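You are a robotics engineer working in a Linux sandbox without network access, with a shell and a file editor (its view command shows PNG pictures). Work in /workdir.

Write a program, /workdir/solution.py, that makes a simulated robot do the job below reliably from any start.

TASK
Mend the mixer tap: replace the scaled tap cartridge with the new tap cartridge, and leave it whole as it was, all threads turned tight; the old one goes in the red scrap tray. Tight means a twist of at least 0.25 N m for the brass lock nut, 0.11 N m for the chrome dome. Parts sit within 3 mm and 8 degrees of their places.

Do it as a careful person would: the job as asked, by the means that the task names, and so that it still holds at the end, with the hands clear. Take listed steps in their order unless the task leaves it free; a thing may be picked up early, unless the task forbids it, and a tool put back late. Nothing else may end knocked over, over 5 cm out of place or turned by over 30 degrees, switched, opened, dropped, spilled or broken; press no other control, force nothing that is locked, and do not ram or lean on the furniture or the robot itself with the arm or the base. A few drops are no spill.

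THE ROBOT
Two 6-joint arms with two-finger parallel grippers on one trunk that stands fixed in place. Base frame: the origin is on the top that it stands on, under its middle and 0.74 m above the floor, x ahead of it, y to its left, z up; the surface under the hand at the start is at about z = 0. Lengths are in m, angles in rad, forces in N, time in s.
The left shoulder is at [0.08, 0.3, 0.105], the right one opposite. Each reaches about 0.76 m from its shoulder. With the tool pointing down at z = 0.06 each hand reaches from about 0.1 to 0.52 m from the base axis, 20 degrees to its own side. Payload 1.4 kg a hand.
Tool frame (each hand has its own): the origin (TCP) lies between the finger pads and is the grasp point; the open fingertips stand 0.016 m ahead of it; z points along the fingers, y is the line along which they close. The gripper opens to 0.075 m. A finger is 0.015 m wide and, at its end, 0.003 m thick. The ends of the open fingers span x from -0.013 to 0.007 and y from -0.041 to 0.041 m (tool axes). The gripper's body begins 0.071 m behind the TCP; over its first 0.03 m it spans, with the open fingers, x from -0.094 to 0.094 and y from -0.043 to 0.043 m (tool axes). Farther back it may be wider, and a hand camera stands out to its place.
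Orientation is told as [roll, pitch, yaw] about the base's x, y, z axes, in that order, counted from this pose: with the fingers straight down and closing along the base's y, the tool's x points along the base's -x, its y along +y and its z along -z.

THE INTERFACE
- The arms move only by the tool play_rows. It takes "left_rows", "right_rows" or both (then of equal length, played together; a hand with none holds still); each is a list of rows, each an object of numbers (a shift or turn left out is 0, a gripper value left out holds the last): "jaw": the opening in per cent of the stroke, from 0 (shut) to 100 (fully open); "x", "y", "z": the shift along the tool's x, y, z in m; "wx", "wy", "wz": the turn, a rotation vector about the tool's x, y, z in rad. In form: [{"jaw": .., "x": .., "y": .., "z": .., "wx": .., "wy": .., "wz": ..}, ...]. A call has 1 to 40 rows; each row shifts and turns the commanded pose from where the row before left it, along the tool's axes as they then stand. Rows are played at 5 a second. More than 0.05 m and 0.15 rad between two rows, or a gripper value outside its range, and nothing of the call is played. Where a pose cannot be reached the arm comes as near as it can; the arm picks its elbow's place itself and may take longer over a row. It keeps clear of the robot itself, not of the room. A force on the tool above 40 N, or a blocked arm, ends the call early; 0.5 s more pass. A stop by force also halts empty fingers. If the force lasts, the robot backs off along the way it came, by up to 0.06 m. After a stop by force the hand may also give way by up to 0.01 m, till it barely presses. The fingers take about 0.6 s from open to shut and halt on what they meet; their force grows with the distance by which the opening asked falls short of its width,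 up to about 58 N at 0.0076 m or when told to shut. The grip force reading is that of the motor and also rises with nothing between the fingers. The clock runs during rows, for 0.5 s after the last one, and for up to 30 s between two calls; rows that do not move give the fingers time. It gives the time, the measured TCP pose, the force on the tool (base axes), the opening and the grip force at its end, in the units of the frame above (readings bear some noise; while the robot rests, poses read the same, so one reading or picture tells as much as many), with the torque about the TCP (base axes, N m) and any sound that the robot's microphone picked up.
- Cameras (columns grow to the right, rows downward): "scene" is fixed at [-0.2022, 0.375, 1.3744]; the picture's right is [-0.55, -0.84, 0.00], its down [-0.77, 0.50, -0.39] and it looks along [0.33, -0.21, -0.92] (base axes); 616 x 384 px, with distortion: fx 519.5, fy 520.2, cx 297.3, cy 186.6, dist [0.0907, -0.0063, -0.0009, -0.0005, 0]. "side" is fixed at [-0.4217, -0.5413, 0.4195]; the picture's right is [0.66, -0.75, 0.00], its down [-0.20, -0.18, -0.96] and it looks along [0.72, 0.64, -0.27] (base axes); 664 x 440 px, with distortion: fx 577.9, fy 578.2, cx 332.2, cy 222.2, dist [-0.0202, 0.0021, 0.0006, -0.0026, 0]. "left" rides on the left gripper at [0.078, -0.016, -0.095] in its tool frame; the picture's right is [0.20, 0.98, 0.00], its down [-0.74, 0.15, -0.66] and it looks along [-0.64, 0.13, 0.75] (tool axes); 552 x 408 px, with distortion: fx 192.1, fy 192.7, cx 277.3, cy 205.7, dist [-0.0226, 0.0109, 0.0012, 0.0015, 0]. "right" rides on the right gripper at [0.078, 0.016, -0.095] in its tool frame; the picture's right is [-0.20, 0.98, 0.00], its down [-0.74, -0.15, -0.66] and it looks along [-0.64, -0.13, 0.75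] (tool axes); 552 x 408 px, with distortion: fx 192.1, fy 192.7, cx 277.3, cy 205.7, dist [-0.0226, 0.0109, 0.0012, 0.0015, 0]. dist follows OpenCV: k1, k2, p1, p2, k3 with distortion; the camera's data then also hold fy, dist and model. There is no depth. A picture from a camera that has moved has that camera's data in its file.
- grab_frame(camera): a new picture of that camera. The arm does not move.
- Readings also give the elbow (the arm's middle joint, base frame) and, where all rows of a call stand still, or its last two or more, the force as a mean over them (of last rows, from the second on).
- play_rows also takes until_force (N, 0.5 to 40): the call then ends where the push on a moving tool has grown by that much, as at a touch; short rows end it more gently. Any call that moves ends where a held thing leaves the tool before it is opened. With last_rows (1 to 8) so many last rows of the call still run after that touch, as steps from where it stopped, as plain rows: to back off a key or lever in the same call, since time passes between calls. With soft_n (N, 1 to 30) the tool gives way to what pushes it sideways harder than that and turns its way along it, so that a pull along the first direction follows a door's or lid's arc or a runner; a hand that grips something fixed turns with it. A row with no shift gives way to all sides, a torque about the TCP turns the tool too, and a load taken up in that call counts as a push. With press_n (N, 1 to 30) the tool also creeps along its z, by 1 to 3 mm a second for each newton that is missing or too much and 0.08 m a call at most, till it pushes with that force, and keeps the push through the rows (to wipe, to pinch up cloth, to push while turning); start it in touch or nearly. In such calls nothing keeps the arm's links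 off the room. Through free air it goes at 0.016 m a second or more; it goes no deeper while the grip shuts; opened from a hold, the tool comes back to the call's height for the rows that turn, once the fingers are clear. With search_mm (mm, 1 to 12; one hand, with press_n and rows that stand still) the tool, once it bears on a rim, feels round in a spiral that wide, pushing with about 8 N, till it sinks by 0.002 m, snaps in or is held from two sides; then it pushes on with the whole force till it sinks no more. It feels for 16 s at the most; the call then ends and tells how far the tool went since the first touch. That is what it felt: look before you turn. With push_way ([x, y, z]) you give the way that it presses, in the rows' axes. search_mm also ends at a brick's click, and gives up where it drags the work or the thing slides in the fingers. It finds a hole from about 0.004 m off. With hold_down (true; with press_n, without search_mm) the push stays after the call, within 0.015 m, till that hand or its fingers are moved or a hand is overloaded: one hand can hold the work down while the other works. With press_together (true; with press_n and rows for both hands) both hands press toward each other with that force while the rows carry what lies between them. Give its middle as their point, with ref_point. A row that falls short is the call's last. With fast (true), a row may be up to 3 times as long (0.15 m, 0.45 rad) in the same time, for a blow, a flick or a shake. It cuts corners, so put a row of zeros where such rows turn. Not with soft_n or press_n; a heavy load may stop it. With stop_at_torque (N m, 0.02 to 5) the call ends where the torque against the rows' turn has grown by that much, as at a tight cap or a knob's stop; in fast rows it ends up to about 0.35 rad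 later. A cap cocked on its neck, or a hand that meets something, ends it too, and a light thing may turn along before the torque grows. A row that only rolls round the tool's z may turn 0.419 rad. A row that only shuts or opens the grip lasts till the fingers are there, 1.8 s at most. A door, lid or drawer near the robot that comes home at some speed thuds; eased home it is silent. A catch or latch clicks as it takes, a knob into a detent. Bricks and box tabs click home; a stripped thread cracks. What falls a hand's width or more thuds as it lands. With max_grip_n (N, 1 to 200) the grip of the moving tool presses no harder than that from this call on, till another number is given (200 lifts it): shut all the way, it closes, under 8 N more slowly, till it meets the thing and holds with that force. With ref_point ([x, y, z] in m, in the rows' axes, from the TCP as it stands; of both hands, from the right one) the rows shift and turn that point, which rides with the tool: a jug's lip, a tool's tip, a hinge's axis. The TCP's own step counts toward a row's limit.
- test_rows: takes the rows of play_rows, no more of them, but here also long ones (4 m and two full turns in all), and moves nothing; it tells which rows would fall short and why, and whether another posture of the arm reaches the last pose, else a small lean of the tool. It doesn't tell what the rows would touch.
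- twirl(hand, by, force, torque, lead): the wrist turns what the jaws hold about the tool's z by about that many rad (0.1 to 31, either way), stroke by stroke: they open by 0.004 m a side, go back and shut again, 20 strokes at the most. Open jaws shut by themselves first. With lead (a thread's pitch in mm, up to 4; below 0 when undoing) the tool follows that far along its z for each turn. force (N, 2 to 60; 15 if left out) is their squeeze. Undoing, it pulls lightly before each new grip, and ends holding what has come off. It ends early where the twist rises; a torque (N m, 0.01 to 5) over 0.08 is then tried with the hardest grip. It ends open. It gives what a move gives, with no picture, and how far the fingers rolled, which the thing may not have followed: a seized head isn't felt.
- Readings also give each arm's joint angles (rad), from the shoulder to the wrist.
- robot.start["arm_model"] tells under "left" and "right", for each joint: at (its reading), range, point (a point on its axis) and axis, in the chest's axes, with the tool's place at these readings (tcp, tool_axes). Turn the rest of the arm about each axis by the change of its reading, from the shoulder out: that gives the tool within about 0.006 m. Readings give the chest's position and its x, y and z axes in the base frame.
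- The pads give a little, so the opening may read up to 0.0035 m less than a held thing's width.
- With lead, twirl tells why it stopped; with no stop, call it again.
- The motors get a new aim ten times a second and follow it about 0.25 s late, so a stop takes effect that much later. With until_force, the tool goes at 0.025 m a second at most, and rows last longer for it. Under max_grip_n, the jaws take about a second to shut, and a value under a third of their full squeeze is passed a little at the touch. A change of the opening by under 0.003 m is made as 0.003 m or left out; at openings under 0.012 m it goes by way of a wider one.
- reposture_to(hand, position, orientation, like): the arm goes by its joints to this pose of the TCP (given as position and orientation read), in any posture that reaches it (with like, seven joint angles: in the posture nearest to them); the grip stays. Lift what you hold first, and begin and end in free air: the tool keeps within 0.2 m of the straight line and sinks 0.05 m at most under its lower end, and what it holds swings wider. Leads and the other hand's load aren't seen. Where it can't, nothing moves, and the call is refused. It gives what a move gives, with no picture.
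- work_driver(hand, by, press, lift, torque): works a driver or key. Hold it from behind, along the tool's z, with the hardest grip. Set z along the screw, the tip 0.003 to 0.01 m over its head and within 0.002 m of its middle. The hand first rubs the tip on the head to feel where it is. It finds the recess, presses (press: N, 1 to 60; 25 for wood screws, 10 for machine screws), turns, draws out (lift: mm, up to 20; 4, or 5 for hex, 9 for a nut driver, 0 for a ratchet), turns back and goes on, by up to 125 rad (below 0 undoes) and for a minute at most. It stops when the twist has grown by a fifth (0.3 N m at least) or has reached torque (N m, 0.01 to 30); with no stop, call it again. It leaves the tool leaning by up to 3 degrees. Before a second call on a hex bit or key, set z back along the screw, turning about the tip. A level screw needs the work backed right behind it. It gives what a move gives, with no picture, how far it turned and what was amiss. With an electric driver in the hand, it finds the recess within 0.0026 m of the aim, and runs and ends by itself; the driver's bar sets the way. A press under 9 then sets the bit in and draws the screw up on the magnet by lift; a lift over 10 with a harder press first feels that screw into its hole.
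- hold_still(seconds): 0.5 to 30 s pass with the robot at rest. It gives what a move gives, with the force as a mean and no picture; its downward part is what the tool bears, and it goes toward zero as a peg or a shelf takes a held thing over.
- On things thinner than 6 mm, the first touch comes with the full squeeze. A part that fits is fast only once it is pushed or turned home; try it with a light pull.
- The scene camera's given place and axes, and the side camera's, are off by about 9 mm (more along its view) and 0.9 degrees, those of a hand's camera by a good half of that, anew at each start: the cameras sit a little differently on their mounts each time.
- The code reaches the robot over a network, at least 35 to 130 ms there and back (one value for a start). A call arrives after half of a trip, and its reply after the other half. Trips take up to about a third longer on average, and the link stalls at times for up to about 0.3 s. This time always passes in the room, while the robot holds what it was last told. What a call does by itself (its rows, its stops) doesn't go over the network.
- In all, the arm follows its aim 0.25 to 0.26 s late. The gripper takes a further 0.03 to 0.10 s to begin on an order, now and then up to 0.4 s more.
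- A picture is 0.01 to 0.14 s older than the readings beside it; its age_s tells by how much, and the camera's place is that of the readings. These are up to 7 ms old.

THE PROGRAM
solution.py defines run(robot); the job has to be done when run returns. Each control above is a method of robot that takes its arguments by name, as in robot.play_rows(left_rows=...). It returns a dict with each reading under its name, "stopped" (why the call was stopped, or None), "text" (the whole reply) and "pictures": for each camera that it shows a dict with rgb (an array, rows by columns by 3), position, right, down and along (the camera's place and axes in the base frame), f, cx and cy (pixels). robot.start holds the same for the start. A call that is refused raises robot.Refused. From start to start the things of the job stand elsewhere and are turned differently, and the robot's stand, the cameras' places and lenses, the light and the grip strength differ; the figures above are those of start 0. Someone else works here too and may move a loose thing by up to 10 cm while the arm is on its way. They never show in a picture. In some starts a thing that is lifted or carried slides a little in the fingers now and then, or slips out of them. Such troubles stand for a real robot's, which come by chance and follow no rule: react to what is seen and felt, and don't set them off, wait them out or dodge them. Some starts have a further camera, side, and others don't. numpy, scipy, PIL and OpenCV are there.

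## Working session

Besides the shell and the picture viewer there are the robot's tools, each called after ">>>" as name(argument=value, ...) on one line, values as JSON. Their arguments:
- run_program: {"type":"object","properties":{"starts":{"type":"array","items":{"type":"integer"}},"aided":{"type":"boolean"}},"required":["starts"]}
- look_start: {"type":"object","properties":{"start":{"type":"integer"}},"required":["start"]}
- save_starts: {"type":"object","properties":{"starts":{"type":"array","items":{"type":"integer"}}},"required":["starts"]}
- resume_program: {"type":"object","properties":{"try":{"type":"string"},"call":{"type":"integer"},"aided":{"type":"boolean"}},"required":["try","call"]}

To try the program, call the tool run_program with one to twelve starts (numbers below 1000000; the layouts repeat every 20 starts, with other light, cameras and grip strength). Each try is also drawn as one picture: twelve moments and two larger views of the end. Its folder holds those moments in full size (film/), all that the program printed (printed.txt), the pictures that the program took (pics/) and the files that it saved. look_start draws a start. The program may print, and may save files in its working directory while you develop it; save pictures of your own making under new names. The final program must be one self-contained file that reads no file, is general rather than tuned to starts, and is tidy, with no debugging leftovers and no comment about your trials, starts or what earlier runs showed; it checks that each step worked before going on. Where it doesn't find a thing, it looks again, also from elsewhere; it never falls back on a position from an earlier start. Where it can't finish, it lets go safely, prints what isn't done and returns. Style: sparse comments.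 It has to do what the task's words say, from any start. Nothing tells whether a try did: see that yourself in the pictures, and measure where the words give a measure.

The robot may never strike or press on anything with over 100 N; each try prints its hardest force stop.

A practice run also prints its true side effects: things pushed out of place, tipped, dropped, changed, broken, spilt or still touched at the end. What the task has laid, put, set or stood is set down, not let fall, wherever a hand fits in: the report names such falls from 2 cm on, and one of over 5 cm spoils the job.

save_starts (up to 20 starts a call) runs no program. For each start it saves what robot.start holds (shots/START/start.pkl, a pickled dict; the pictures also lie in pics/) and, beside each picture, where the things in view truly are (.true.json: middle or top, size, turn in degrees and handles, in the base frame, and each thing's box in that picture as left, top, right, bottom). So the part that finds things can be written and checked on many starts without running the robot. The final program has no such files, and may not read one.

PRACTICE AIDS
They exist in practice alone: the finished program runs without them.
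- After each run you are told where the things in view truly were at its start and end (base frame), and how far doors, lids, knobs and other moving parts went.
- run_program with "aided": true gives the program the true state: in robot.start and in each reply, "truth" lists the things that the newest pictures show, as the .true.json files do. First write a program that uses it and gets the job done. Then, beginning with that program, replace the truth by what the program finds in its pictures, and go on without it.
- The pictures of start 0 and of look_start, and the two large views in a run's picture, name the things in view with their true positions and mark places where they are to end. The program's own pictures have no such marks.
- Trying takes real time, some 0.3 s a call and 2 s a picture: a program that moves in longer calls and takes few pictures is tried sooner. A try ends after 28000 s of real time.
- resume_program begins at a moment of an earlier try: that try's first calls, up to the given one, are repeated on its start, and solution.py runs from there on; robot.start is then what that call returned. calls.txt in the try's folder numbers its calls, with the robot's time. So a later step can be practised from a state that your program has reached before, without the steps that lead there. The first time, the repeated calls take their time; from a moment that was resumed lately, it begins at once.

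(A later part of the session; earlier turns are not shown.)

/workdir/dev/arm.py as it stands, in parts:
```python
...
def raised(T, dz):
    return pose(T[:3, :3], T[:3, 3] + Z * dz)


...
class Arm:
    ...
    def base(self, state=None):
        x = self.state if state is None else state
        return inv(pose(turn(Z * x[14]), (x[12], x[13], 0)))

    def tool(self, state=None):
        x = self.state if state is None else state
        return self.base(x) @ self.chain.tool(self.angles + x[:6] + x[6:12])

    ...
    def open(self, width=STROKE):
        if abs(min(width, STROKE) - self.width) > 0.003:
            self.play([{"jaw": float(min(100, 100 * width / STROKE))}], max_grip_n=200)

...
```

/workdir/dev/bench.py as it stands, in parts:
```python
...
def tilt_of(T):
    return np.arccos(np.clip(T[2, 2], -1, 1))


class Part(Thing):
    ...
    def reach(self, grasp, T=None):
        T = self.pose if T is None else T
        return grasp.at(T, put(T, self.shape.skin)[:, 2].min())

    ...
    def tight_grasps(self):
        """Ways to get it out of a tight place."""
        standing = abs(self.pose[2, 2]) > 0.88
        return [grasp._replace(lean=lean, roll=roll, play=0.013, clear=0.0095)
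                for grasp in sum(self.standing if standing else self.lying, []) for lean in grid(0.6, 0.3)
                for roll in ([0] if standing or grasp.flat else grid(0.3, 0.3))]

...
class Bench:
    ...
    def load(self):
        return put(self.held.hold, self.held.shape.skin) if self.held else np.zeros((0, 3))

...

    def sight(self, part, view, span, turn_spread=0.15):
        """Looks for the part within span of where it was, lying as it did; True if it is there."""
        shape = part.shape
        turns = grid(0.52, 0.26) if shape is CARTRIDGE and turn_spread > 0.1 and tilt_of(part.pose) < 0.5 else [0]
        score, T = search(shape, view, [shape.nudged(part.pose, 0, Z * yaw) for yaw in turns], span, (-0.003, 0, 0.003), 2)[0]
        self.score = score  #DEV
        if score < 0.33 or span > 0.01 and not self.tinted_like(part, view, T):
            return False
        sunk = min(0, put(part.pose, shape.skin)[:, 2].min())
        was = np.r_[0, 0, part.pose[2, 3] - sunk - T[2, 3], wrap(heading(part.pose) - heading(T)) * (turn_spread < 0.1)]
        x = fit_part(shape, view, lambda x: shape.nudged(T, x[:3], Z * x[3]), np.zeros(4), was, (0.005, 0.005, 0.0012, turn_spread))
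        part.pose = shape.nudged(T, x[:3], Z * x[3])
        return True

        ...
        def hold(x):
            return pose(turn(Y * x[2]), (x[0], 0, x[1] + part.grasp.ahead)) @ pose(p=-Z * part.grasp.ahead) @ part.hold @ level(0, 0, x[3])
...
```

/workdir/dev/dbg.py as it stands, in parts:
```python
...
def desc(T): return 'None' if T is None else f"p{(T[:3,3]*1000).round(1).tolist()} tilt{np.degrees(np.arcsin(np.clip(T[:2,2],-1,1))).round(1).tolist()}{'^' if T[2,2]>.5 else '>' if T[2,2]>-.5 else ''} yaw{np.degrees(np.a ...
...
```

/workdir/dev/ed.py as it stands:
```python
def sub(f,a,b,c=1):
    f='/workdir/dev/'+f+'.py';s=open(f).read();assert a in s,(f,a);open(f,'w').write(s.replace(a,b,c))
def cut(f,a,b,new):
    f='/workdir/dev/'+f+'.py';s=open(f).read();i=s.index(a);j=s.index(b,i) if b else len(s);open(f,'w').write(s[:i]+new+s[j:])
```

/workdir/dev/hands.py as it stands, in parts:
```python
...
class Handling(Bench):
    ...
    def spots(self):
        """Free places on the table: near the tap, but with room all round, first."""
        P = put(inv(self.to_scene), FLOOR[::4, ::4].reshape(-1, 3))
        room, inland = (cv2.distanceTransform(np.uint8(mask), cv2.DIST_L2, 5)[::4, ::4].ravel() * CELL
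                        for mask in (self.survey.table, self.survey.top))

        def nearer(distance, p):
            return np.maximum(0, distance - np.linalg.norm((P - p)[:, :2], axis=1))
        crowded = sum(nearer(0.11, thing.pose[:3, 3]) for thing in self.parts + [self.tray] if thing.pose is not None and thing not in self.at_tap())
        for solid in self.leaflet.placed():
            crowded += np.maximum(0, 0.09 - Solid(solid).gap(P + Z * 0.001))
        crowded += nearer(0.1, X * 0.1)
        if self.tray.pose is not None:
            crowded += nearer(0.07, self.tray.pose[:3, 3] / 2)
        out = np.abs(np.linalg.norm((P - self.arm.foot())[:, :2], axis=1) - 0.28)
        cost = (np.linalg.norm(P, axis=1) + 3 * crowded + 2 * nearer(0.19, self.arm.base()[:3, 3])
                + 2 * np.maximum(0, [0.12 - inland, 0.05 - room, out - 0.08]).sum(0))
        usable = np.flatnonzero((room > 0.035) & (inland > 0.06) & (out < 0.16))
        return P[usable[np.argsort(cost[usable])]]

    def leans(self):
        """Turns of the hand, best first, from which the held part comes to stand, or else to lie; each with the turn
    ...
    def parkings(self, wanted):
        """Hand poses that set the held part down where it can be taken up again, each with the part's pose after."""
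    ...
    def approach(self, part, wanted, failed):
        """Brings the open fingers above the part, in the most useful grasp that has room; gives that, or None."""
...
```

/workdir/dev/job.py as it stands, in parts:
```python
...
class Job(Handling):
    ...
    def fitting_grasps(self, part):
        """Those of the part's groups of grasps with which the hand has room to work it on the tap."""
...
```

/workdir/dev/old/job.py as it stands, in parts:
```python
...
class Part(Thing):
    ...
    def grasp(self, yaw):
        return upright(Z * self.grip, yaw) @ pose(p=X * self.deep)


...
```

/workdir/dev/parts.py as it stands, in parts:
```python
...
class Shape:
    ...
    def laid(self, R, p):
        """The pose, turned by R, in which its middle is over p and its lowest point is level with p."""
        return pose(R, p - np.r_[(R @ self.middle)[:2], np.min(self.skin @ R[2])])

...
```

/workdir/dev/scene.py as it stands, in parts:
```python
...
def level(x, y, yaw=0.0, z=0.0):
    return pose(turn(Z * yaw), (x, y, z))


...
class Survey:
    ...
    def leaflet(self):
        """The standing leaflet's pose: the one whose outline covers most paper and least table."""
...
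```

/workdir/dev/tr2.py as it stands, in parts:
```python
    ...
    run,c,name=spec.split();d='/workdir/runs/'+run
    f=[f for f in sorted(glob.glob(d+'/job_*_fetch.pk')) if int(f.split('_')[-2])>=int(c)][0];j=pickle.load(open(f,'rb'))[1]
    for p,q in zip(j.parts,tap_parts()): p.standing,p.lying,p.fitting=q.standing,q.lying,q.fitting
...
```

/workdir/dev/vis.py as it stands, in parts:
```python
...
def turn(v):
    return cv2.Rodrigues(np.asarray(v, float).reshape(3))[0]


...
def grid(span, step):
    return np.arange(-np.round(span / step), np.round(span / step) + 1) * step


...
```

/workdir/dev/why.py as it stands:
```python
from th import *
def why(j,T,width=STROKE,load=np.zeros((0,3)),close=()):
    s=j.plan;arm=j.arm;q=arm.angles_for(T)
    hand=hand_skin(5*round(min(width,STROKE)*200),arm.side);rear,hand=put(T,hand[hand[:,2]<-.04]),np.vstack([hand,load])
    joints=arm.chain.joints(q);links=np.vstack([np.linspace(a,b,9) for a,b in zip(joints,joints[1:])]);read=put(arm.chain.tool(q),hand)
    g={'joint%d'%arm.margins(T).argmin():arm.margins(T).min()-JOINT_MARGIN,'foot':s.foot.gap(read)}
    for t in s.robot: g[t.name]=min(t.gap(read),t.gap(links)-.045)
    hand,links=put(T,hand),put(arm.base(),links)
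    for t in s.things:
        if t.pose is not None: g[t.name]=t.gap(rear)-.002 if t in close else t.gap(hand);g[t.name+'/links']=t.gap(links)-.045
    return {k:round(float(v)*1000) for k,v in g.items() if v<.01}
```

>>> run_program(starts=[206,212,213,214,215,216,217,218,219,220,222,224], aided=true)

```text
start 206: the program ran to its end; ended at 836 s after 583 calls; force stops 0; side effects: none; picture: runs/038_start206/film.png
truly, at the start (base frame, m): new tap cartridge middle [0.153, -0.041, 0.032], turned -4.0 degrees; chrome dome middle [0.159, -0.207, 0.085], turned 85.0 degrees; tap lever middle [0.187, -0.21, 0.117], turned 85.0 degrees; red scrap tray top [0.267, 0.009, 0.004], turned -99.0 degrees; red scrap tray middle [0.267, 0.009, 0.014], turned 81.0 degrees
truly, at the end (base frame, m): new tap cartridge middle [0.16, -0.208, 0.088], turned 85.0 degrees; chrome dome middle [0.159, -0.207, 0.085], turned -143.0 degrees; tap lever middle [0.187, -0.211, 0.117], turned 83.0 degrees; scaled tap cartridge middle [0.268, 0.011, 0.036], turned 84.0 degrees; red scrap tray top [0.267, 0.009, 0.004], turned -99.0 degrees; red scrap tray middle [0.267, 0.009, 0.014], turned 81.0 degrees; leaflet middle [-0.138, -0.276, 0.133], turned 84.0 degrees

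start 212: the program ran to its end; ended at 275 s after 134 calls; force stops 0; side effects: ut tap nut on the floor; picture: runs/038_start212/film.png
truly, at the start (base frame, m): new tap cartridge middle [0.212, -0.051, 0.032], turned -1.0 degrees; chrome dome middle [0.069, -0.108, 0.085], turned 51.0 degrees; tap lever middle [0.091, -0.126, 0.117], turned 51.0 degrees; red scrap tray top [0.34, 0.107, 0.004], turned -130.0 degrees; red scrap tray middle [0.34, 0.107, 0.014], turned 50.0 degrees
truly, at the end (base frame, m): new tap cartridge middle [0.212, -0.051, 0.032], turned -1.0 degrees; chrome dome middle [0.123, 0.039, 0.017], turned -34.0 degrees; tap lever middle [0.207, 0.109, 0.014], turned 99.0 degrees; scaled tap cartridge middle [0.07, -0.109, 0.088], turned 51.0 degrees; red scrap tray top [0.34, 0.107, 0.004], turned -130.0 degrees; red scrap tray middle [0.34, 0.107, 0.014], turned 50.0 degrees; leaflet middle [-0.272, -0.002, 0.133], turned 44.0 degrees

start 213: the program ran to its end; ended at 1432 s after 829 calls; force stops 0; side effects: none; picture: runs/038_start213/film.png
truly, at the start (base frame, m): new tap cartridge middle [0.244, -0.045, 0.032], turned -125.0 degrees; chrome dome middle [0.139, -0.146, 0.085], turned 93.0 degrees; tap lever middle [0.168, -0.145, 0.117], turned 93.0 degrees; red scrap tray top [0.219, 0.137, 0.004], turned -69.0 degrees; red scrap tray middle [0.219, 0.137, 0.014], turned 111.0 degrees
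truly, at the end (base frame, m): new tap cartridge middle [0.141, -0.146, 0.088], turned 93.0 degrees; chrome dome middle [0.139, -0.146, 0.085], turned 163.0 degrees; tap lever middle [0.168, -0.145, 0.117], turned 93.0 degrees; scaled tap cartridge middle [0.218, 0.139, 0.036], turned -177.0 degrees; red scrap tray top [0.219, 0.137, 0.004], turned -69.0 degrees; red scrap tray middle [0.219, 0.137, 0.014], turned 111.0 degrees; leaflet middle [-0.15, -0.4, 0.133], turned 100.0 degrees

start 214: the program ran to its end; ended at 1021 s after 783 calls; force stops 0; side effects: none; picture: runs/038_start214/film.png
truly, at the start (base frame, m): new tap cartridge middle [0.023, -0.168, 0.032], turned -54.0 degrees; chrome dome middle [0.127, -0.148, 0.085], turned 94.0 degrees; tap lever middle [0.156, -0.146, 0.117], turned 94.0 degrees; red scrap tray top [0.161, 0.089, 0.004], turned -114.0 degrees; red scrap tray middle [0.161, 0.089, 0.014], turned 66.0 degrees
truly, at the end (base frame, m): new tap cartridge middle [0.129, -0.148, 0.088], turned 94.0 degrees; chrome dome middle [0.127, -0.148, 0.085], turned 101.0 degrees; tap lever middle [0.156, -0.147, 0.117], turned 93.0 degrees; scaled tap cartridge middle [0.164, 0.086, 0.036], turned 65.0 degrees; red scrap tray top [0.161, 0.089, 0.004], turned -114.0 degrees; red scrap tray middle [0.161, 0.089, 0.014], turned 66.0 degrees

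start 215: the program ran to its end; ended at 36 s after 26 calls; force stops 0; side effects: ut tap lever on the floor; picture: runs/038_start215/film.png
truly, at the start (base frame, m): new tap cartridge middle [0.354, 0.017, 0.032], turned -137.0 degrees; chrome dome middle [0.233, -0.12, 0.085], turned 83.0 degrees; tap lever middle [0.261, -0.124, 0.117], turned 83.0 degrees; red scrap tray top [0.245, 0.196, 0.004], turned -61.0 degrees; red scrap tray middle [0.245, 0.196, 0.014], turned 119.0 degrees
truly, at the end (base frame, m): new tap cartridge middle [0.354, 0.017, 0.032], turned -137.0 degrees; brass lock nut middle [0.233, -0.12, 0.084], turned 83.0 degrees; chrome dome middle [0.233, -0.12, 0.085], turned 83.0 degrees; tap lever middle [1.083, -0.074, -0.726], turned -27.0 degrees; scaled tap cartridge middle [0.234, -0.12, 0.088], turned 83.0 degrees; red scrap tray top [0.245, 0.196, 0.004], turned -61.0 degrees; red scrap tray middle [0.245, 0.196, 0.014], turned 119.0 degrees; leaflet middle [-0.152, -0.317, 0.133], turned 85.0 degrees

start 216: the program ran to its end; ended at 179 s after 126 calls; force stops 0; side effects: none; picture: runs/038_start216/film.png
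truly, at the start (base frame, m): new tap cartridge middle [0.074, 0.144, 0.032], turned -130.0 degrees; chrome dome middle [0.033, -0.111, 0.085], turned 59.0 degrees; tap lever middle [0.058, -0.126, 0.117], turned 59.0 degrees; red scrap tray top [0.243, 0.03, 0.004], turned -91.0 degrees; red scrap tray middle [0.243, 0.03, 0.014], turned 89.0 degrees
truly, at the end (base frame, m): new tap cartridge middle [0.074, 0.144, 0.032], turned -130.0 degrees; chrome dome middle [0.033, -0.111, 0.088], turned 126.0 degrees; tap lever middle [0.227, -0.122, 0.014], turned 71.0 degrees; scaled tap cartridge middle [0.034, -0.112, 0.088], turned 59.0 degrees; red scrap tray top [0.243, 0.03, 0.004], turned -91.0 degrees; red scrap tray middle [0.243, 0.03, 0.014], turned 89.0 degrees
Stopped because there is no free place for the dome. Not done: unscrew the dome; unscrew the lock nut; put the scaled cartridge in the tray; put the new cartridge in; tighten the lock nut; tighten the dome; press the lever on; move the hand clear.

start 217: the program ran to its end; ended at 824 s after 624 calls; force stops 0; side effects: none; picture: runs/038_start217/film.png
truly, at the start (base frame, m): new tap cartridge middle [0.083, -0.049, 0.032], turned 176.0 degrees; chrome dome middle [0.142, 0.091, 0.085], turned -91.0 degrees; tap lever middle [0.114, 0.092, 0.117], turned -91.0 degrees; red scrap tray top [0.232, -0.16, 0.004], turned 50.0 degrees; leaflet middle [0.48, 0.177, 0.133], turned -77.0 degrees; red scrap tray middle [0.232, -0.16, 0.014], turned -130.0 degrees
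truly, at the end (base frame, m): new tap cartridge middle [0.14, 0.091, 0.088], turned -90.0 degrees; chrome dome middle [0.142, 0.091, 0.085], turned -88.0 degrees; tap lever middle [0.114, 0.091, 0.117], turned -90.0 degrees; scaled tap cartridge middle [0.226, -0.178, 0.023], turned -165.0 degrees; red scrap tray top [0.234, -0.163, 0.004], turned 51.0 degrees; red scrap tray middle [0.234, -0.163, 0.014], turned -129.0 degrees

start 218: the program ran to its end; ended at 1531 s after 875 calls; force stops 0; side effects: none; picture: runs/038_start218/film.png
truly, at the start (base frame, m): new tap cartridge middle [0.128, -0.111, 0.032], turned -107.0 degrees; chrome dome middle [0.181, 0.104, 0.085], turned -102.0 degrees; tap lever middle [0.153, 0.11, 0.117], turned -102.0 degrees; red scrap tray top [0.249, -0.192, 0.004], turned 62.0 degrees; leaflet middle [0.48, 0.172, 0.133], turned -111.0 degrees; red scrap tray middle [0.249, -0.192, 0.014], turned -118.0 degrees
truly, at the end (base frame, m): new tap cartridge middle [0.18, 0.105, 0.088], turned -102.0 degrees; chrome dome middle [0.181, 0.104, 0.085], turned 112.0 degrees; tap lever middle [0.328, 0.061, 0.014], turned -27.0 degrees; scaled tap cartridge middle [0.25, -0.192, 0.036], turned -42.0 degrees; red scrap tray top [0.249, -0.192, 0.004], turned 62.0 degrees; red scrap tray middle [0.249, -0.192, 0.014], turned -118.0 degrees; leaflet middle [0.487, 0.171, 0.133], turned -110.0 degrees

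start 219: the program ran to its end; ended at 1537 s after 757 calls; force stops 0; side effects: none; picture: runs/038_start219/film.png
truly, at the start (base frame, m): new tap cartridge middle [0.074, -0.065, 0.032], turned 46.0 degrees; chrome dome middle [0.194, -0.196, 0.085], turned 102.0 degrees; tap lever middle [0.222, -0.19, 0.117], turned 102.0 degrees; red scrap tray top [0.21, 0.073, 0.004], turned -170.0 degrees; red scrap tray middle [0.21, 0.073, 0.014], turned 10.0 degrees
truly, at the end (base frame, m): new tap cartridge middle [0.073, -0.022, 0.016], turned -38.0 degrees; brass lock nut middle [0.17, -0.528, 0.012], turned 168.0 degrees; chrome dome middle [0.27, -0.047, 0.017], turned 96.0 degrees; tap lever middle [0.304, -0.314, 0.014], turned 12.0 degrees; scaled tap cartridge middle [0.214, 0.072, 0.036], turned 87.0 degrees; red scrap tray top [0.21, 0.073, 0.004], turned -170.0 degrees; red scrap tray middle [0.21, 0.073, 0.014], turned 10.0 degrees

start 220: the program ran to its end; ended at 657 s after 501 calls; force stops 0; side effects: none; picture: runs/038_start220/film.png
truly, at the start (base frame, m): new tap cartridge middle [0.077, -0.149, 0.032], turned -18.0 degrees; chrome dome middle [0.186, 0.114, 0.085], turned -101.0 degrees; tap lever middle [0.158, 0.119, 0.117], turned -101.0 degrees; red scrap tray top [0.218, -0.092, 0.004], turned 112.0 degrees; leaflet middle [0.456, 0.233, 0.133], turned -112.0 degrees; red scrap tray middle [0.218, -0.092, 0.014], turned -68.0 degrees
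truly, at the end (base frame, m): new tap cartridge middle [0.184, 0.114, 0.088], turned -101.0 degrees; chrome dome middle [0.186, 0.114, 0.085], turned -98.0 degrees; tap lever middle [0.158, 0.12, 0.117], turned -102.0 degrees; scaled tap cartridge middle [0.216, -0.093, 0.036], turned -176.0 degrees; red scrap tray top [0.218, -0.092, 0.004], turned 112.0 degrees; leaflet middle [0.456, 0.233, 0.133], turned -112.0 degrees; red scrap tray middle [0.218, -0.092, 0.014], turned -68.0 degrees

start 222: the program ran to its end; ended at 113 s after 68 calls; force stops 0; side effects: ut tap dome on the floor; picture: runs/038_start222/film.png
truly, at the start (base frame, m): new tap cartridge middle [0.11, 0.105, 0.032], turned 4.0 degrees; chrome dome middle [0.12, -0.147, 0.085], turned 75.0 degrees; tap lever middle [0.147, -0.155, 0.117], turned 75.0 degrees; red scrap tray top [0.209, 0.061, 0.004], turned -108.0 degrees; red scrap tray middle [0.209, 0.061, 0.014], turned 72.0 degrees
truly, at the end (base frame, m): new tap cartridge middle [0.11, 0.105, 0.032], turned 4.0 degrees; brass lock nut middle [0.12, -0.147, 0.084], turned 75.0 degrees; chrome dome middle [0.615, 0.301, -0.713], turned 134.0 degrees; tap lever middle [0.278, -0.062, 0.014], turned 76.0 degrees; scaled tap cartridge middle [0.121, -0.148, 0.088], turned 75.0 degrees; red scrap tray top [0.209, 0.061, 0.004], turned -108.0 degrees; red scrap tray middle [0.209, 0.061, 0.014], turned 72.0 degrees; leaflet middle [-0.173, -0.36, 0.133], turned 82.0 degrees

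start 224: the program ran to its end; ended at 515 s after 175 calls; force stops 0; side effects: ut tap dome on the floor; picture: runs/038_start224/film.png
truly, at the start (base frame, m): new tap cartridge middle [0.193, 0.011, 0.032], turned -155.0 degrees; chrome dome middle [0.228, -0.162, 0.085], turned 91.0 degrees; tap lever middle [0.256, -0.161, 0.117], turned 91.0 degrees; red scrap tray top [0.246, 0.133, 0.004], turned -109.0 degrees; red scrap tray middle [0.246, 0.133, 0.014], turned 71.0 degrees
truly, at the end (base frame, m): new tap cartridge middle [0.193, 0.011, 0.032], turned -155.0 degrees; brass lock nut middle [0.228, -0.162, 0.084], turned 91.0 degrees; chrome dome middle [1.301, -0.066, -0.723], turned 128.0 degrees; tap lever middle [0.259, -0.561, 0.017], turned 137.0 degrees; scaled tap cartridge middle [0.229, -0.162, 0.088], turned 91.0 degrees; red scrap tray top [0.246, 0.133, 0.004], turned -109.0 degrees; red scrap tray middle [0.246, 0.133, 0.014], turned 71.0 degrees; leaflet middle [-0.142, -0.379, 0.133], turned 90.0 degrees
```

```bash
cd /workdir; cat > dev/so <<'E'
#!/bin/bash
for d in /workdir/runs/$1_*; do r=$(basename $d); echo "--- $r $(grep '== END' $d/log.txt)"; /workdir/dev/lg $r 'SETBACK|CRASH|REFUSED|stopped in|FELL|CUT|-> hunt|pick .* False|crack|approach.*(none|0.013)' 220 | sed 's/ out of the fingers//; s/\(FELL p[^]]*]\) tilt.*yaw[-0-9.]* \([0-9] \)/\1 \2/; s/ p\[[^]]*\] tilt\[.*true/ true/; s/!!TEXT.*stopped in/stop/' | awk '{k=$0; sub(/^[0-9]+ /,"",k); if (c[k]++<1) print}' | cut -c1-100 | head -${2:-16}; done
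E
chmod +x dev/so; dev/so 038
```

```text
--- 038_start206 581 == END t833.9 cpu35
325 !!FELL p[111.9 -81.7 41] 8 unseen
326 !!SETBACK the dome slipped
339 -> hunt dome p[4.5 -177.2 36] tilt[0 -0] yaw-180 unseen
377 -> hunt dome true[144.4 -67.7 -11] tilt90 yaw121
--- 038_start212 133 == END t263.7 cpu36
23 !!FELL p[-0.1 -1.9 144] 4 true[-48.4 234.3 0] tilt0 yaw48
24 !!SETBACK the lever slipped
43 -> hunt lever true[-48.4 234.3 0] tilt0 yaw48
132 !!FELL p[0.9 -0.7 146.7] 9 true[-502.8 -1482.9 -749] tilt90 yaw-95
133 !!CUT
--- 038_start213 827 == END t1429.5 cpu357
25 !!FELL p[-3.1 0.2 144.6] 9 true[166.3 -17.7 0] tilt180 yaw-146
26 !!SETBACK the lever slipped
58 -> hunt lever true[166.3 -17.7 0] tilt180 yaw-146
436 -> approach lever 0.0176 0.013 [0 0 0] 0.03
447 -> pick lever False
472 -> approach lever 0.0176 0.013 [0 17 0] 0.03
508 -> approach lever 0.0176 0.013 [0 -17 0] 0.03
539 -> approach lever 0.0176 0.013 [0 -34 0] 0.03
573 -> approach lever 0.042 0.013 [-18 17 0] 0.03
611 -> hunt lever true[124 -99.6 0] tilt180 yaw-162
627 !!FELL p[98.2 -109 35.5] 0 true[140.2 -95.5 0] tilt180 yaw-158
641 -> hunt lever true[140.2 -95.5 0] tilt180 yaw-158
663 !!FELL p[111.3 -108.3 35] 4 true[130.2 -94.9 0] tilt180 yaw-161
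680 -> hunt lever true[130.2 -94.9 0] tilt180 yaw-161
751 -> hunt lever true[23.3 -109.4 -11] tilt90 yaw89
784 -> hunt lever true[77.5 -148.1 0] tilt0 yaw159
--- 038_start214 781 == END t1018.8 cpu111
21 stop row 8: the held thing left the tool
22 !!SETBACK the lever slipped
36 -> hunt lever true[-43.5 179.6 0] tilt0 yaw111
73 !!FELL p[73.5 87 141] 1 true[181.5 244.9 0] tilt180 yaw-119
74 !!SETBACK the dome slipped
102 -> hunt dome true[181.5 244.9 0] tilt180 yaw-119
153 !!FELL p[-0.5 -2 146] 3 true[3.1 0.8 71] tilt15 yaw145
154 !!SETBACK the lock nut slipped
164 -> hunt lock nut true[3.1 0.8 71] tilt15 yaw145
235 !!TEXT right hand out of reach approached as far as the arm can: row 3 (row 3: the arm would mee
246 -> pick new False
259 -> hunt new true[-103.9 -11.9 0] tilt0 yaw-148
289 -> approach new none
289 !!SETBACK the hand has no room at the new
367 !!FELL p[121.3 -72.3 81.7] 0 true[123.8 -72.2 0] tilt0 yaw105
368 !!SETBACK the new slipped
--- 038_start215 25 == END t25.5 cpu3
24 !!FELL p[-1.7 0.3 148.8] 5 true[838.1 149.2 -740] tilt180 yaw-110
25 !!CUT
--- 038_start216 124 == END t177.1 cpu6
--- 038_start217 622 == END t821.6 cpu60
127 !!FELL p[2.8 1.3 147.3] 1 true[0 0 76] tilt0 yaw119
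128 !!SETBACK the lock nut slipped
138 -> hunt lock nut true[0 0 76] tilt0 yaw119
179 !!FELL p[0.2 -0.8 153.3] 7 true[-107.6 149.1 -7] tilt90 yaw-56
180 !!SETBACK the scaled slipped
196 -> hunt scaled true[-107.6 149.1 -7] tilt90 yaw-56
202 -> approach scaled 0.0095 0.013 [270 -17 0] 0.03
232 !!FELL p[-115 169.9 47.6] 1 true[-105.6 146.2 -7] tilt90 yaw-56
265 -> hunt scaled true[-105.6 146.2 -7] tilt90 yaw-56
271 -> approach scaled 0.0095 0.013 [270 -17 0] 0.0301
474 -> pick dome False
486 -> hunt dome true[-149.8 -183.6 0] tilt0 yaw48
--- 038_start218 874 == END t1526.6 cpu421
27 !!FELL p[-40.4 115.9 122.3] 3 true[-29.2 133 0] tilt0 yaw-120
192 !!FELL p[6.1 220 82] 0 true[5.3 218.4 0] tilt0 yaw-7
193 !!SETBACK the new slipped
206 -> hunt new true[5.3 218.4 0] tilt0 yaw-7
374 -> pick dome False
386 -> hunt dome true[-108.9 -74.3 0] tilt0 yaw-166
595 !!SETBACK the lever doesn't go on
600 !!FELL p[-6 -1.4 149.1] 6 true[-152.7 11.5 0] tilt180 yaw75
601 !!SETBACK the lever slipped
755 !!TEXT left hand out of reach approached as far as the arm can: row 3 (row 3: the arm would meet
874 !!CUT
--- 038_start219 756 == END t1529.2 cpu422
139 !!FELL p[-74.6 -293.1 88.9] 1 true[-92.5 -319.8 0] tilt180 yaw66
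140 !!SETBACK the lock nut slipped
153 -> hunt lock nut true[-92.5 -319.8 0] tilt180 yaw66
201 !!FELL p[-91.4 155.1 82.3] 8 true[-100.8 64.4 -7] tilt90 yaw54
202 !!SETBACK the new slipped
215 -> hunt new true[-100.8 64.4 -7] tilt90 yaw54
261 -> hunt new true[-26.7 95.6 -9] tilt90 yaw-148
299 !!FELL p[-16.5 95.7 26.5] 7 true[-82.2 195.4 -9] tilt90 yaw-140
319 -> hunt new true[-82.2 195.4 -9] tilt90 yaw-140
325 -> approach new none
325 !!SETBACK the hand has no room at the new
492 -> approach new 0.0095 0.013 [90 -17 -17] 0.0313
499 -> pick new False
674 -> approach new 0.0365 0.013 [90 17 0] 0.0301
756 !!CUT
--- 038_start220 499 == END t654.8 cpu22
236 !!FELL p[-127.8 61.4 34.1] 0 true[-124.4 63.4 0] tilt0 yaw-38
237 !!SETBACK the lock nut slipped
250 -> hunt lock nut true[-124.4 63.4 0] tilt0 yaw-38
--- 038_start222 67 == END t102.3 cpu4
66 !!FELL p[2.5 2 154.5] 5 true[362.2 560.9 -749] tilt90 yaw59
67 !!CUT
--- 038_start224 174 == END t504.7 cpu233
23 !!FELL p[-3.6 -0 145.3] 7 true[24 -399.5 -11] tilt90 yaw46
24 !!SETBACK the lever slipped
140 -> hunt lever true[24 -399.5 -11] tilt90 yaw46
173 !!FELL p[2.9 -0 152.5] 5 true[1074.5 77.3 -740] tilt0 yaw37
174 !!CUT
```

```bash
cd /workdir; cat > dev/f <<'E'
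#!/bin/bash
/workdir/dev/lg $1 . ${4:-175} | awk -v a=$2 -v b=$3 '$1>=a && $1<=b' | grep -v '== \|withdraw\|/open' | sed 's/ Mz [-0-9.]*//; s/settle\/settle t[0-9.]*/s/; s/ t[0-9.]* p/ p/; s/ g [0-9.]*$//' | awk '{if ($2=="s") {last=$0} else {if (last) print last; last=""; print}}'; echo
E
chmod +x dev/f; dev/f 038_start216 116 124; dev/f 038_start217 455 474 | tail -7; dev/f 038_start218 355 374 | tail -7;  dev/f 038_start218 470 595 | grep 'check_hold\|sink l\|approach' | head -9
```

```text
116 set_down/sink p[0 -1.8 109.8] tilt[-0.6 -0.4] yaw88.6 off [0.5 0.6 -0.5] F [-1 0.2 0.3] w 0.0529
117 set_down/sink p[0.3 -2.1 100.1] tilt[-0.7 -0.5] yaw88.6 off [0.3 0.9 0.6] F [-0.5 -1.2 1.1] w 0.0529
118 set_down/sink p[-0.6 -2.8 95.8] tilt[-0.9 -0.6] yaw88.5 off [1.2 1.6 -4.9] F [0.4 1.4 6.8] w 0.0531
119 set_down/sink p[-0.8 -3.3 95.4] tilt[-0.9 -0.5] yaw88.6 off [1.4 2.1 -8.9] F [-0.8 1.2 12.1] w 0.0531
119 -> sink dome 0.0707
120 give_up/set_down p[-0.2 -2.8 96.2] tilt[-0.8 -0.6] yaw88.5 off [0.7 1.6 -2.1] F [-1.3 0.1 -1.7] w 0.0531
124 clear/travel p[292 -49.7 140.2] tilt[0.2 -0.2] yaw30.1 off [-0.9 0.6 -0.2] F [1.6 0.9 1.7] w 0.0731

472 approach/travel p[-118.1 -136.8 64.6] tilt[0.4 -0.3] yaw160.1 off [-0.8 0.7 -0.1] F [-0.6 0.5 0.9] w 0.0749
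472 -> approach dome 0.054 0.026 [240 0 0] 0.04
473 !!MOVED chrome dome [0.264 0.224 0.017] [0.295 0.272 0.017] -43 -43 0
473 fetch/pick LOOK 75 p[-118.7 -138.2 65.5] tilt[0.3 -0.4] yaw160.5 shift [-0.6 -1.3 0.8]
473 -> sight dome False 0.04 p[-121.7 -135.1 0.5] tilt[0 0]^ yaw-80.2 true[-149.8 -183.6 0] tilt0 yaw48
474 -> pick dome False

372 approach/travel p[-121.7 -50.3 64.9] tilt[0.1 0.1] yaw90.1 off [-0.6 0.7 -0.9] F [0.4 1.2 0.8] w 0.0746
372 -> approach dome 0.054 0.026 [15 0 0] 0.04
373 !!MOVED chrome dome [0.31 0.124 0.017] [0.303 0.154 0.017] 93 92 0
373 fetch/pick LOOK 111 p[-122.9 -52.6 65.4] tilt[0 -0.1] yaw90.5 shift [-1.2 -2.3 0.4]
373 -> sight dome False 0.19 p[-122.3 -46.5 -0] tilt[0 0]^ yaw74.9 true[-108.9 -74.3 0] tilt0 yaw-166
374 -> pick dome False

485 approach/travel p[-26.8 141.3 57.6] tilt[-0 -0.1] yaw-134.8 off [0.4 -1.6 -0.9] F [0.9 -0.6 0.3] w 0.0683
485 -> approach lever 0.042 0.026 [18 0 0] 0.0392
494 fetch/check_hold LOOK 75 p[-25.4 139.1 32.5] tilt[0.5 -0.5] yaw-142.6 shift [0.6 1.5 0.6]
494 -> check_hold lever True 0.25 hold p[-4.6 -0 18.2] tilt[0.3 0] yaw16 at p[-28.9 136.2 14.4] tilt[-0.2 0.7]^ yaw-158.6 true[-26.9 136.6 14] tilt1 yaw-120
497 offer/check_hold LOOK 184 p[-4.6 -2.2 152.1] tilt[-0.5 0.4] yaw15.9 shift [1.5 -0.7 -0.5]
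497 -> check_hold lever True 0.21 hold p[-5 -0 18.1] tilt[1.1 0] yaw14.7 at p[0.1 -0.7 133.9] tilt[-0.6 -0.7]^ yaw1.3 true[-1.2 -1.2 134] tilt1 yaw39
511 -> sink lever 0.1182
513 offer/check_hold LOOK 183 p[-4.4 -1.1 141.5] tilt[-1 -0.4] yaw15.9 shift [0.1 -0.3 -0]
513 -> check_hold lever True 0.24 hold p[-5.2 -0 18.5] tilt[1 0] yaw16 at p[0.3 0.2 123] tilt[0 0.1]^ yaw-0.1 true[-1.4 -0.2 122] tilt1 yaw39
```

```bash
cd /workdir; dev/lg 038_start216 '==|!' 200 | tail -22 | head -16;  dev/lg 038_start213 '==|-> (appr|check|sink|sight)|!' 200 | awk '$1>=425 && $1<=512' | grep -v 'sight lever True'; dev/f 038_start214 226 246 | tail -16
```

```text
0 == attempt t0 cpu2
9 == attempt t19.8 cpu3
9 == pull_out lever t19.8 cpu3
19 !!TEXT heard: pop
20 == park t35.6 cpu3
29 == attempt t47.7 cpu3
29 == unscrew dome t47.7 cpu3
110 == park t156.1 cpu5
110 == give_up t156.1 cpu5
110 == park t156.1 cpu5
124 == END t177.1 cpu6
== FINAL lever true[144.1 84.6 0] tilt0 yaw12
== FINAL dome true[0 0 71] tilt0 yaw67
== FINAL lock nut true[0 0 72] tilt0 yaw0
== FINAL scaled true[-0.1 -0.3 56] tilt0 yaw0
== FINAL new true[-94.7 239.5 0] tilt0 yaw171
430 == attempt t705.2 cpu83
430 == press_in lever t705.2 cpu83
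430 == fetch lever t705.2 cpu83
436 -> approach lever 0.0176 0.013 [0 0 0] 0.03
447 == hunt lever t724.8 cpu84
472 -> approach lever 0.0176 0.013 [0 17 0] 0.03
480 == hunt lever t789.1 cpu110
508 -> approach lever 0.0176 0.013 [0 -17 0] 0.03
235 !!TEXT right hand out of reach approached as far as the arm can: row 3 (row 3: the arm would meet the robot's body; short by 0.013 m and 0 rad)
236 s p[-106.2 -12.5 71.3] tilt[-3.1 -11.9] yaw75.7 off [0 0 0] F [0 -0.4 -0.2] w 0.0628
237 fetch/pick LOOK 141 p[-105.6 -12.8 71] tilt[-3 -12] yaw75.6 shift [0.6 -0.3 -0.3]
237 -> sight new True 0.66 p[-105.1 -10.9 -0] tilt[0 0]^ yaw-148.7 true[-103.9 -11.9 0] tilt0 yaw-148
238 !!TEXT right hand out of reach approached as far as the arm can: row 1 (row 1: the arm would meet the robot's body; short by 0.015 m and 0.017 rad)
239 s p[-105.6 -13 69.8] tilt[-3 -12] yaw75.6 off [0 0 0] F [-0.1 -0.4 -0.2] w 0.0628
240 fetch/pick LOOK 139 p[-105.6 -13.1 69.9] tilt[-3 -11.9] yaw75.6 shift [0.1 -0.2 0.1]
240 -> sight new True 0.67 p[-105 -10.8 -0.4] tilt[0 0]^ yaw-147 true[-103.9 -11.9 0] tilt0 yaw-148
241 !!TEXT right hand out of reach approached as far as the arm can: row 1 (row 1: the arm would meet the robot's body; short by 0.016 m and 0.017 rad)
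242 s p[-105.6 -13 69.9] tilt[-3 -11.9] yaw75.6 off [0 0 0] F [0.5 0.4 -0.1] w 0.0628
243 fetch/pick LOOK 139 p[-105.6 -13.1 69.8] tilt[-3 -11.9] yaw75.6 shift [-0 -0.1 -0]
243 -> sight new True 0.66 p[-105 -10.9 -0.4] tilt[0 0]^ yaw-146.7 true[-103.9 -11.9 0] tilt0 yaw-148
244 !!TEXT right hand out of reach approached as far as the arm can: row 1 (row 1: the arm would meet the robot's body; short by 0.014 m and 0.017 rad)
245 s p[-105.7 -12.9 69.8] tilt[-2.9 -11.8] yaw75.9 off [0 0 0] F [0.3 -0.6 -0.5] w 0.0628
246 -> pick new False
```

```bash
cd /workdir; dev/f 038_start213 436 447 | tail -5; dev/f 038_start213 472 480 | tail -4; dev/lg 038_start214 '==|->|!' 170 | awk '$1>=215 && $1<=370' | grep -v 'sight new True\|study\|suspects\|TEXT\|== ' | sed 's/ p\[.*true/ true/'; cd dev; python - <<'E'
from why import *
j=pickle.load(open('/workdir/runs/038_start216/job_0110_park.pk','rb'))[1]
sp=j.spots();print(len(sp),(sp[:5]*1000).round());part=j.held;print(dbg.desc(part.hold),len(list(j.leans())))
lean,flat=next(j.leans())
for p in sp[:2]:
  for yaw in ALL_ROUND[::6]:
    T=part.shape.laid(turn(Z*yaw)@DOWN@lean@part.hold[:3,:3],p)@inv(part.hold);print(why(j,raised(T,.01),part.grasp.opening,j.load(),[j.table]))
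r=list(islice(j.parkings(()),3));print(len(r));print(why(j,j.arm.tool(),j.arm.width,j.load()),j.arm.read[:3,3])
E
```

```text
444 fetch/pick LOOK 0 p[178.1 -8.8 26.6] tilt[0 -0] yaw34.5 shift [0 -0 -0]
444 -> sight lever True 0.69 p[142.1 -34.2 23.8] tilt[0 2.3] yaw-145.3 true[166.3 -17.7 0] tilt180 yaw-146
445 take/grip p[178.3 -7.7 27] tilt[-0.1 -0] yaw34.7 off [-0.1 -0.5 -0] F [-0.9 -1.6 -0.2] w 0
447 -> pick lever False

477 -> sight lever True 0.78 p[141.1 -34.4 23.5] tilt[0 -0] yaw-144.9 true[166.3 -17.7 0] tilt180 yaw-146
478 take/grip p[179.6 -7.2 26.3] tilt[-14.2 -9.8] yaw35.2 off [-0.2 0.3 1.1] F [1.4 1.4 0.2] w 0.0008
480 -> pick lever False

219 -> find_rib new True [0.1506 0.7918] true[-103.9 -11.9 0] tilt0 yaw-148
221 !test right hand would fall short: row 11 (row 11: the arm would meet the robot's body; short by 0.043 m and 0 rad; no clear posture reaches the last pose from here)
221 !travel False p[-106.3 -13 28.1] tilt[0 0] yaw61.4 0
222 !test right hand would fall short: row 8 (row 8: the arm would meet the robot's body; short by 0.043 m and 0 rad; no clear posture reaches the last pose from here)
222 !travel False p[-102.2 -11.8 28.1] tilt[0 0] yaw151.4 0
223 !test right hand would fall short: row 13 (row 13: the arm would meet the robot's body; short by 0.043 m and 0 rad; no clear posture reaches the last pose from here)
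223 !travel False p[-106.9 -12.6 28.1] tilt[0 0] yaw46.4 0
224 !test right hand would fall short: row 18 (row 18: the arm would meet the robot's body; short by 0.042 m and 0 rad; no clear posture reaches the last pose from here)
224 !travel False p[-108.3 -11.4 27.7] tilt[6 1.8] yaw16.4 0
225 !test right hand would fall short: row 22 (row 22: the arm would meet the robot's body; short by 0.042 m and 0 rad; no clear posture reaches the last pose from here)
225 !travel False p[-108.5 -10.5 27.7] tilt[6.3 0.1] yaw1.4 0.1
226 !test right hand would fall short: row 12 (row 12: the arm would meet the robot's body; short by 0.044 m and 0 rad; no clear posture reaches the last pose from here)
226 !travel False p[-106.6 -13.6 27.7] tilt[3 5.5] yaw61.4 0
227 !test right hand would fall short: row 11 (row 11: the arm would meet the robot's body; short by 0.042 m and 0 rad; no clear posture reaches the last pose from here)
227 !travel False p[-106 -12.4 28.4] tilt[-3 -5.5] yaw61.4 0
228 !test right hand would fall short: row 11 (row 11: the arm would meet the robot's body; short by 0.044 m and 0 rad; no clear posture reaches the last pose from here)
228 !travel False p[-102.6 -10.9 28.4] tilt[6.1 -1.5] yaw166.4 0
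229 !test right hand would fall short: row 10 (row 10: the arm would meet the robot's body; short by 0.041 m and 0 rad; no clear posture reaches the last pose from here)
229 !travel False p[-105.6 -11.8 28.6] tilt[-6 -11] yaw61.4 0
231 -> approach new 0.0365 0.026 [225 13 0] 0.0658
246 -> pick new False
259 -> hunt new true[-103.9 -11.9 0] tilt0 yaw-148
265 -> find_rib new True [0.1707 0.8637] true[-103.9 -11.9 0] tilt0 yaw-148
267 !test right hand would fall short: row 11 (row 11: the arm would meet the robot's body; short by 0.043 m and 0 rad; no clear posture reaches the last pose from here)
267 !travel False p[-106.2 -13.3 28.2] tilt[0 0] yaw62.3 0
268 !test right hand would fall short: row 9 (row 9: the arm would meet the robot's body; short by 0.045 m and 0 rad; no clear posture reaches the last pose from here)
268 !travel False p[-102.2 -12 28.2] tilt[0 0] yaw152.3 0
269 !test right hand would fall short: row 13 (row 13: the arm would meet the robot's body; short by 0.043 m and 0 rad; no clear posture reaches the last pose from here)
269 !travel False p[-106.9 -12.9 28.2] tilt[0 0] yaw47.3 0
270 !test right hand would fall short: row 18 (row 18: the arm would meet the robot's body; short by 0.044 m and 0 rad; no clear posture reaches the last pose from here)
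270 !travel False p[-108.3 -11.7 27.8] tilt[6 1.9] yaw17.3 0
271 !test right hand would fall short: row 21 (row 21: the arm would meet the robot's body; short by 0.043 m and 0 rad; no clear posture reaches the last pose from here)
271 !travel False p[-108.5 -10.8 27.8] tilt[6.3 0.3] yaw2.3 0.1
272 !test right hand would fall short: row 12 (row 12: the arm would meet the robot's body; short by 0.045 m and 0 rad; no clear posture reaches the last pose from here)
272 !travel False p[-106.5 -13.9 27.8] tilt[2.9 5.6] yaw62.3 0
273 !test right hand would fall short: row 11 (row 11: the arm would meet the robot's body; short by 0.042 m and 0 rad; no clear posture reaches the last pose from here)
273 !travel False p[-105.9 -12.7 28.4] tilt[-2.9 -5.6] yaw62.3 0
274 !test right hand would fall short: row 11 (row 11: the arm would meet the robot's body; short by 0.044 m and 0 rad; no clear posture reaches the last pose from here)
274 !travel False p[-102.6 -11.2 28.4] tilt[6.1 -1.4] yaw167.3 0
275 !test right hand would fall short: row 10 (row 10: the arm would meet the robot's body; short by 0.041 m and 0 rad; no clear posture reaches the last pose from here)
275 !travel False p[-105.6 -12.1 28.7] tilt[-5.8 -11.1] yaw62.3 0
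276 !test right hand would fall short: row 11 (row 11: the arm would meet the robot's body; short by 0.067 m and 0.035 rad; no clear posture reaches the last pose from he
276 !travel False p[-104.8 -11.5 28.8] tilt[0.7 -18.9] yaw92.3 0
277 !test right hand would fall short: row 8 9 10 11 (row 8: the arm would meet the robot's body; short by 0.006 m and 0.07 rad; no clear posture reaches the last pose fr
278 !test right hand would fall short: row 8 9 10 11 (row 8: the arm would meet the robot's body; short by 0.004 m and 0.07 rad; no clear posture reaches the last pose fr
279 !test right hand would fall short: row 7 8 9 (row 7: the arm would meet the robot's body; short by 0.015 m and 0.122 rad; no clear posture reaches the last pose from 
280 !test right hand would fall short: row 8 9 10 (row 8: the arm would meet the robot's body; short by 0.012 m and 0.122 rad; no clear posture reaches the last pose from
281 !test right hand would fall short: row 10 11 12 (row 10: the arm would meet the robot's body; short by 0.012 m and 0.105 rad; no clear posture reaches the last pose f
282 !test right hand would fall short: row 11 12 13 (row 11: the arm would meet the robot's body; short by 0.011 m and 0.105 rad; no clear posture reaches the last pose f
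283 !test right hand would fall short: row 8 9 10 11 (row 8: the arm would meet the robot's body; short by 0.004 m and 0.07 rad; no clear posture reaches the last pose fr
284 !test right hand would fall short: row 8 9 10 (row 8: the arm would meet the robot's body; short by 0.012 m and 0.122 rad; no clear posture reaches the last pose from
284 !travel False p[-104.6 -11.5 28.8] tilt[5.5 -18] yaw107.3 0.2
285 !test right hand would fall short: row 10 (row 10: the arm would meet the robot's body; short by 0.039 m and 0 rad; no clear posture reaches the last pose from here)
285 !travel False p[-105.3 -11.4 28.8] tilt[-8.7 -16.7] yaw62.3 0
287 !test right hand would fall short: row 11 (row 11: the arm would meet the robot's body; short by 0.066 m and 0 rad; no clear posture reaches the last pose from here; 
287 !travel False p[-104.8 -11.7 28.8] tilt[0.7 -17.2] yaw92.3 0
289 !test right hand would fall short: row 8 (row 8: the arm would meet the robot's body; short by 0.05 m and 0.087 rad; no clear posture reaches the last pose from here;
289 !travel False p[-105.7 -9.3 64.6] tilt[9.1 -14.5] yaw122.3 0
289 -> approach new none
289 !!SETBACK the hand has no room at the new
302 -> hunt new true[-103.9 -11.9 0] tilt0 yaw-148
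311 -> find_rib new True [0.167 0.8982] true[-103.9 -11.9 0] tilt0 yaw-148
313 !test right hand would fall short: row 11 (row 11: the arm would meet the robot's body; short by 0.043 m and 0 rad; no clear posture reaches the last pose from here)
313 !travel False p[-106.3 -13.2 28] tilt[0 0] yaw62.9 0
314 !test right hand would fall short: row 9 (row 9: the arm would meet the robot's body; short by 0.045 m and 0 rad; no clear posture reaches the last pose from here)
314 !travel False p[-102.2 -11.9 28] tilt[0 0] yaw152.9 0
315 !test right hand would fall short: row 13 (row 13: the arm would meet the robot's body; short by 0.043 m and 0 rad; no clear posture reaches the last pose from here)
315 !travel False p[-106.9 -12.8 28] tilt[0 0] yaw47.9 0
316 !test right hand would fall short: row 25 (row 25: the arm would meet the robot's body; short by 0.042 m and 0 rad; no clear posture reaches the last pose from here)
316 !travel False p[-108.5 -9.8 27.6] tilt[6.2 -1.3] yaw-12.1 0.1
317 !test right hand would fall short: row 11 (row 11: the arm would meet the robot's body; short by 0.042 m and 0 rad; no clear posture reaches the last pose from here)
317 !travel False p[-106 -12.6 28.3] tilt[-2.9 -5.6] yaw62.9 0
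318 !test right hand would fall short: row 12 (row 12: the arm would meet the robot's body; short by 0.045 m and 0 rad; no clear posture reaches the last pose from here)
318 !travel False p[-106.6 -13.8 27.6] tilt[2.9 5.6] yaw62.9 0
319 !test right hand would fall short: row 11 (row 11: the arm would meet the robot's body; short by 0.044 m and 0 rad; no clear posture reaches the last pose from here)
319 !travel False p[-102.6 -11.1 28.3] tilt[6.2 -1.3] yaw167.9 0
320 !test right hand would fall short: row 10 (row 10: the arm would meet the robot's body; short by 0.041 m and 0 rad; no clear posture reaches the last pose from here)
320 !travel False p[-105.6 -12 28.5] tilt[-5.7 -11.2] yaw62.9 0
322 -> approach new 0.0365 0.026 [225 13 0] 0.0658
330 -> pick new True
331 -> check_hold new False 0.48 hold true[-104.7 -9.8 20] tilt0 yaw-148
334 -> check_hold new False 0.47 hold true[129.9 -70.7 21] tilt2 yaw104
338 -> sink new -0.0028
351 -> find_rib new True [0.8663 0.0751] true[121.7 -72.1 0] tilt0 yaw104
354 -> approach new 0.008 0.026 [0 0 0] 0.03
361 -> pick new True
362 -> check_hold new True 0.49 hold true[123.8 -72.2 19] tilt0 yaw105
367 !!FELL true[123.8 -72.2 0] tilt0 yaw105
368 !!SETBACK the new slipped out of the fingers
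489 [[ -70. -124.    0.]
 [ -84. -132.    0.]
 [ -92. -118.    0.]
 [ -62. -137.    0.]
 [-114. -113.    0.]]
p[-1.4, -0.0, 25.3] tilt[-0.1, 0.0] yaw9.1 1
{'joint5': -982}
{'lock nut': 6}
{}
{}
{'joint5': -1037}
{}
{}
{}
0
{'scaled cartridge': 10} [ 0.0171 -0.0988  0.1578]
```

```bash
cd /workdir/dev; python - <<'E'
from ed import *
sub('bench',"play=0.013, clear=0.0095)","play=0.013, clear=0.0095 * (put(self.pose, grasp.point)[2] > 0.01))")
sub('hands',"usable = np.flatnonzero((room > 0.035) & (inland > 0.06) & (out < 0.16))","usable = np.flatnonzero((room > 0.035) & (inland > 0.06) & (out < 0.16) & (put(self.to_scene, P)[:, 0] > HINDMOST + 0.05))")
sub('bench',"""        turns = grid(0.52, 0.26) if shape is CARTRIDGE and turn_spread > 0.1 and tilt_of(part.pose) < 0.5 else [0]
""","""        turns = [0] if span < 0.01 or tilt_of(part.pose) > 0.5 else grid(0.52, 0.26) if shape is CARTRIDGE else shape.headings
""")
sub('bench',"def sight(self, part, view, span, turn_spread=0.15):","def sight(self, part, view, span, turn_spread=0.15):")
from why import *
for r in ('038_start214','034_start14'):
  d='/workdir/runs/'+r;c=[int(l.split()[0]) for l in open(d+'/log.txt') if '-> find_rib' in l][0];print([l[:90] for l in open(d+'/log.txt') if '-> approach new' in l][0])
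  j=pickle.load(open([f for f in sorted(glob.glob(d+'/job_*_fetch.pk')) if int(f.split('_')[-2])<=c][-1],'rb'))[1] if r[2]=='8' else None
  if not j: continue
  j.new.pose=level(-.104,-.012,np.radians(-148))
  print([np.degrees(g.yaw) for g in j.fitting_grasps(j.new)[0]],dbg.desc(inv(j.arm.base())@j.leaflet.pose))
  for g in j.new.fitting[0]: print(np.degrees(g.yaw),why(j,j.new.reach(g),g.opening),why(j,raised(j.new.reach(g),.03),g.opening),why(j,g.at(level(0,0,0,.056)),g.opening))
E
```

```text
231 -> approach new cartridge 0.0365 0.026 [225.0, 13.0, 0.0] 0.0658

[np.float64(0.0), np.float64(90.0)] p[-163.9, -353.6, 0.0] tilt[0.0, 0.0]^ yaw-7.7
0.0 {'foot': -8, 'new cartridge': 7} {} {}
90.0 {'joint5': -413, 'foot': -16, 'new cartridge': 7} {'joint5': -413, 'foot': 6} {}
180.0 {'new cartridge': 7} {} {}
270.0 {'foot': 7, 'new cartridge': 7} {} {'joint5': -340}
155 -> approach new cartridge 0.0365 [285.0, 0.0] 0.065
```

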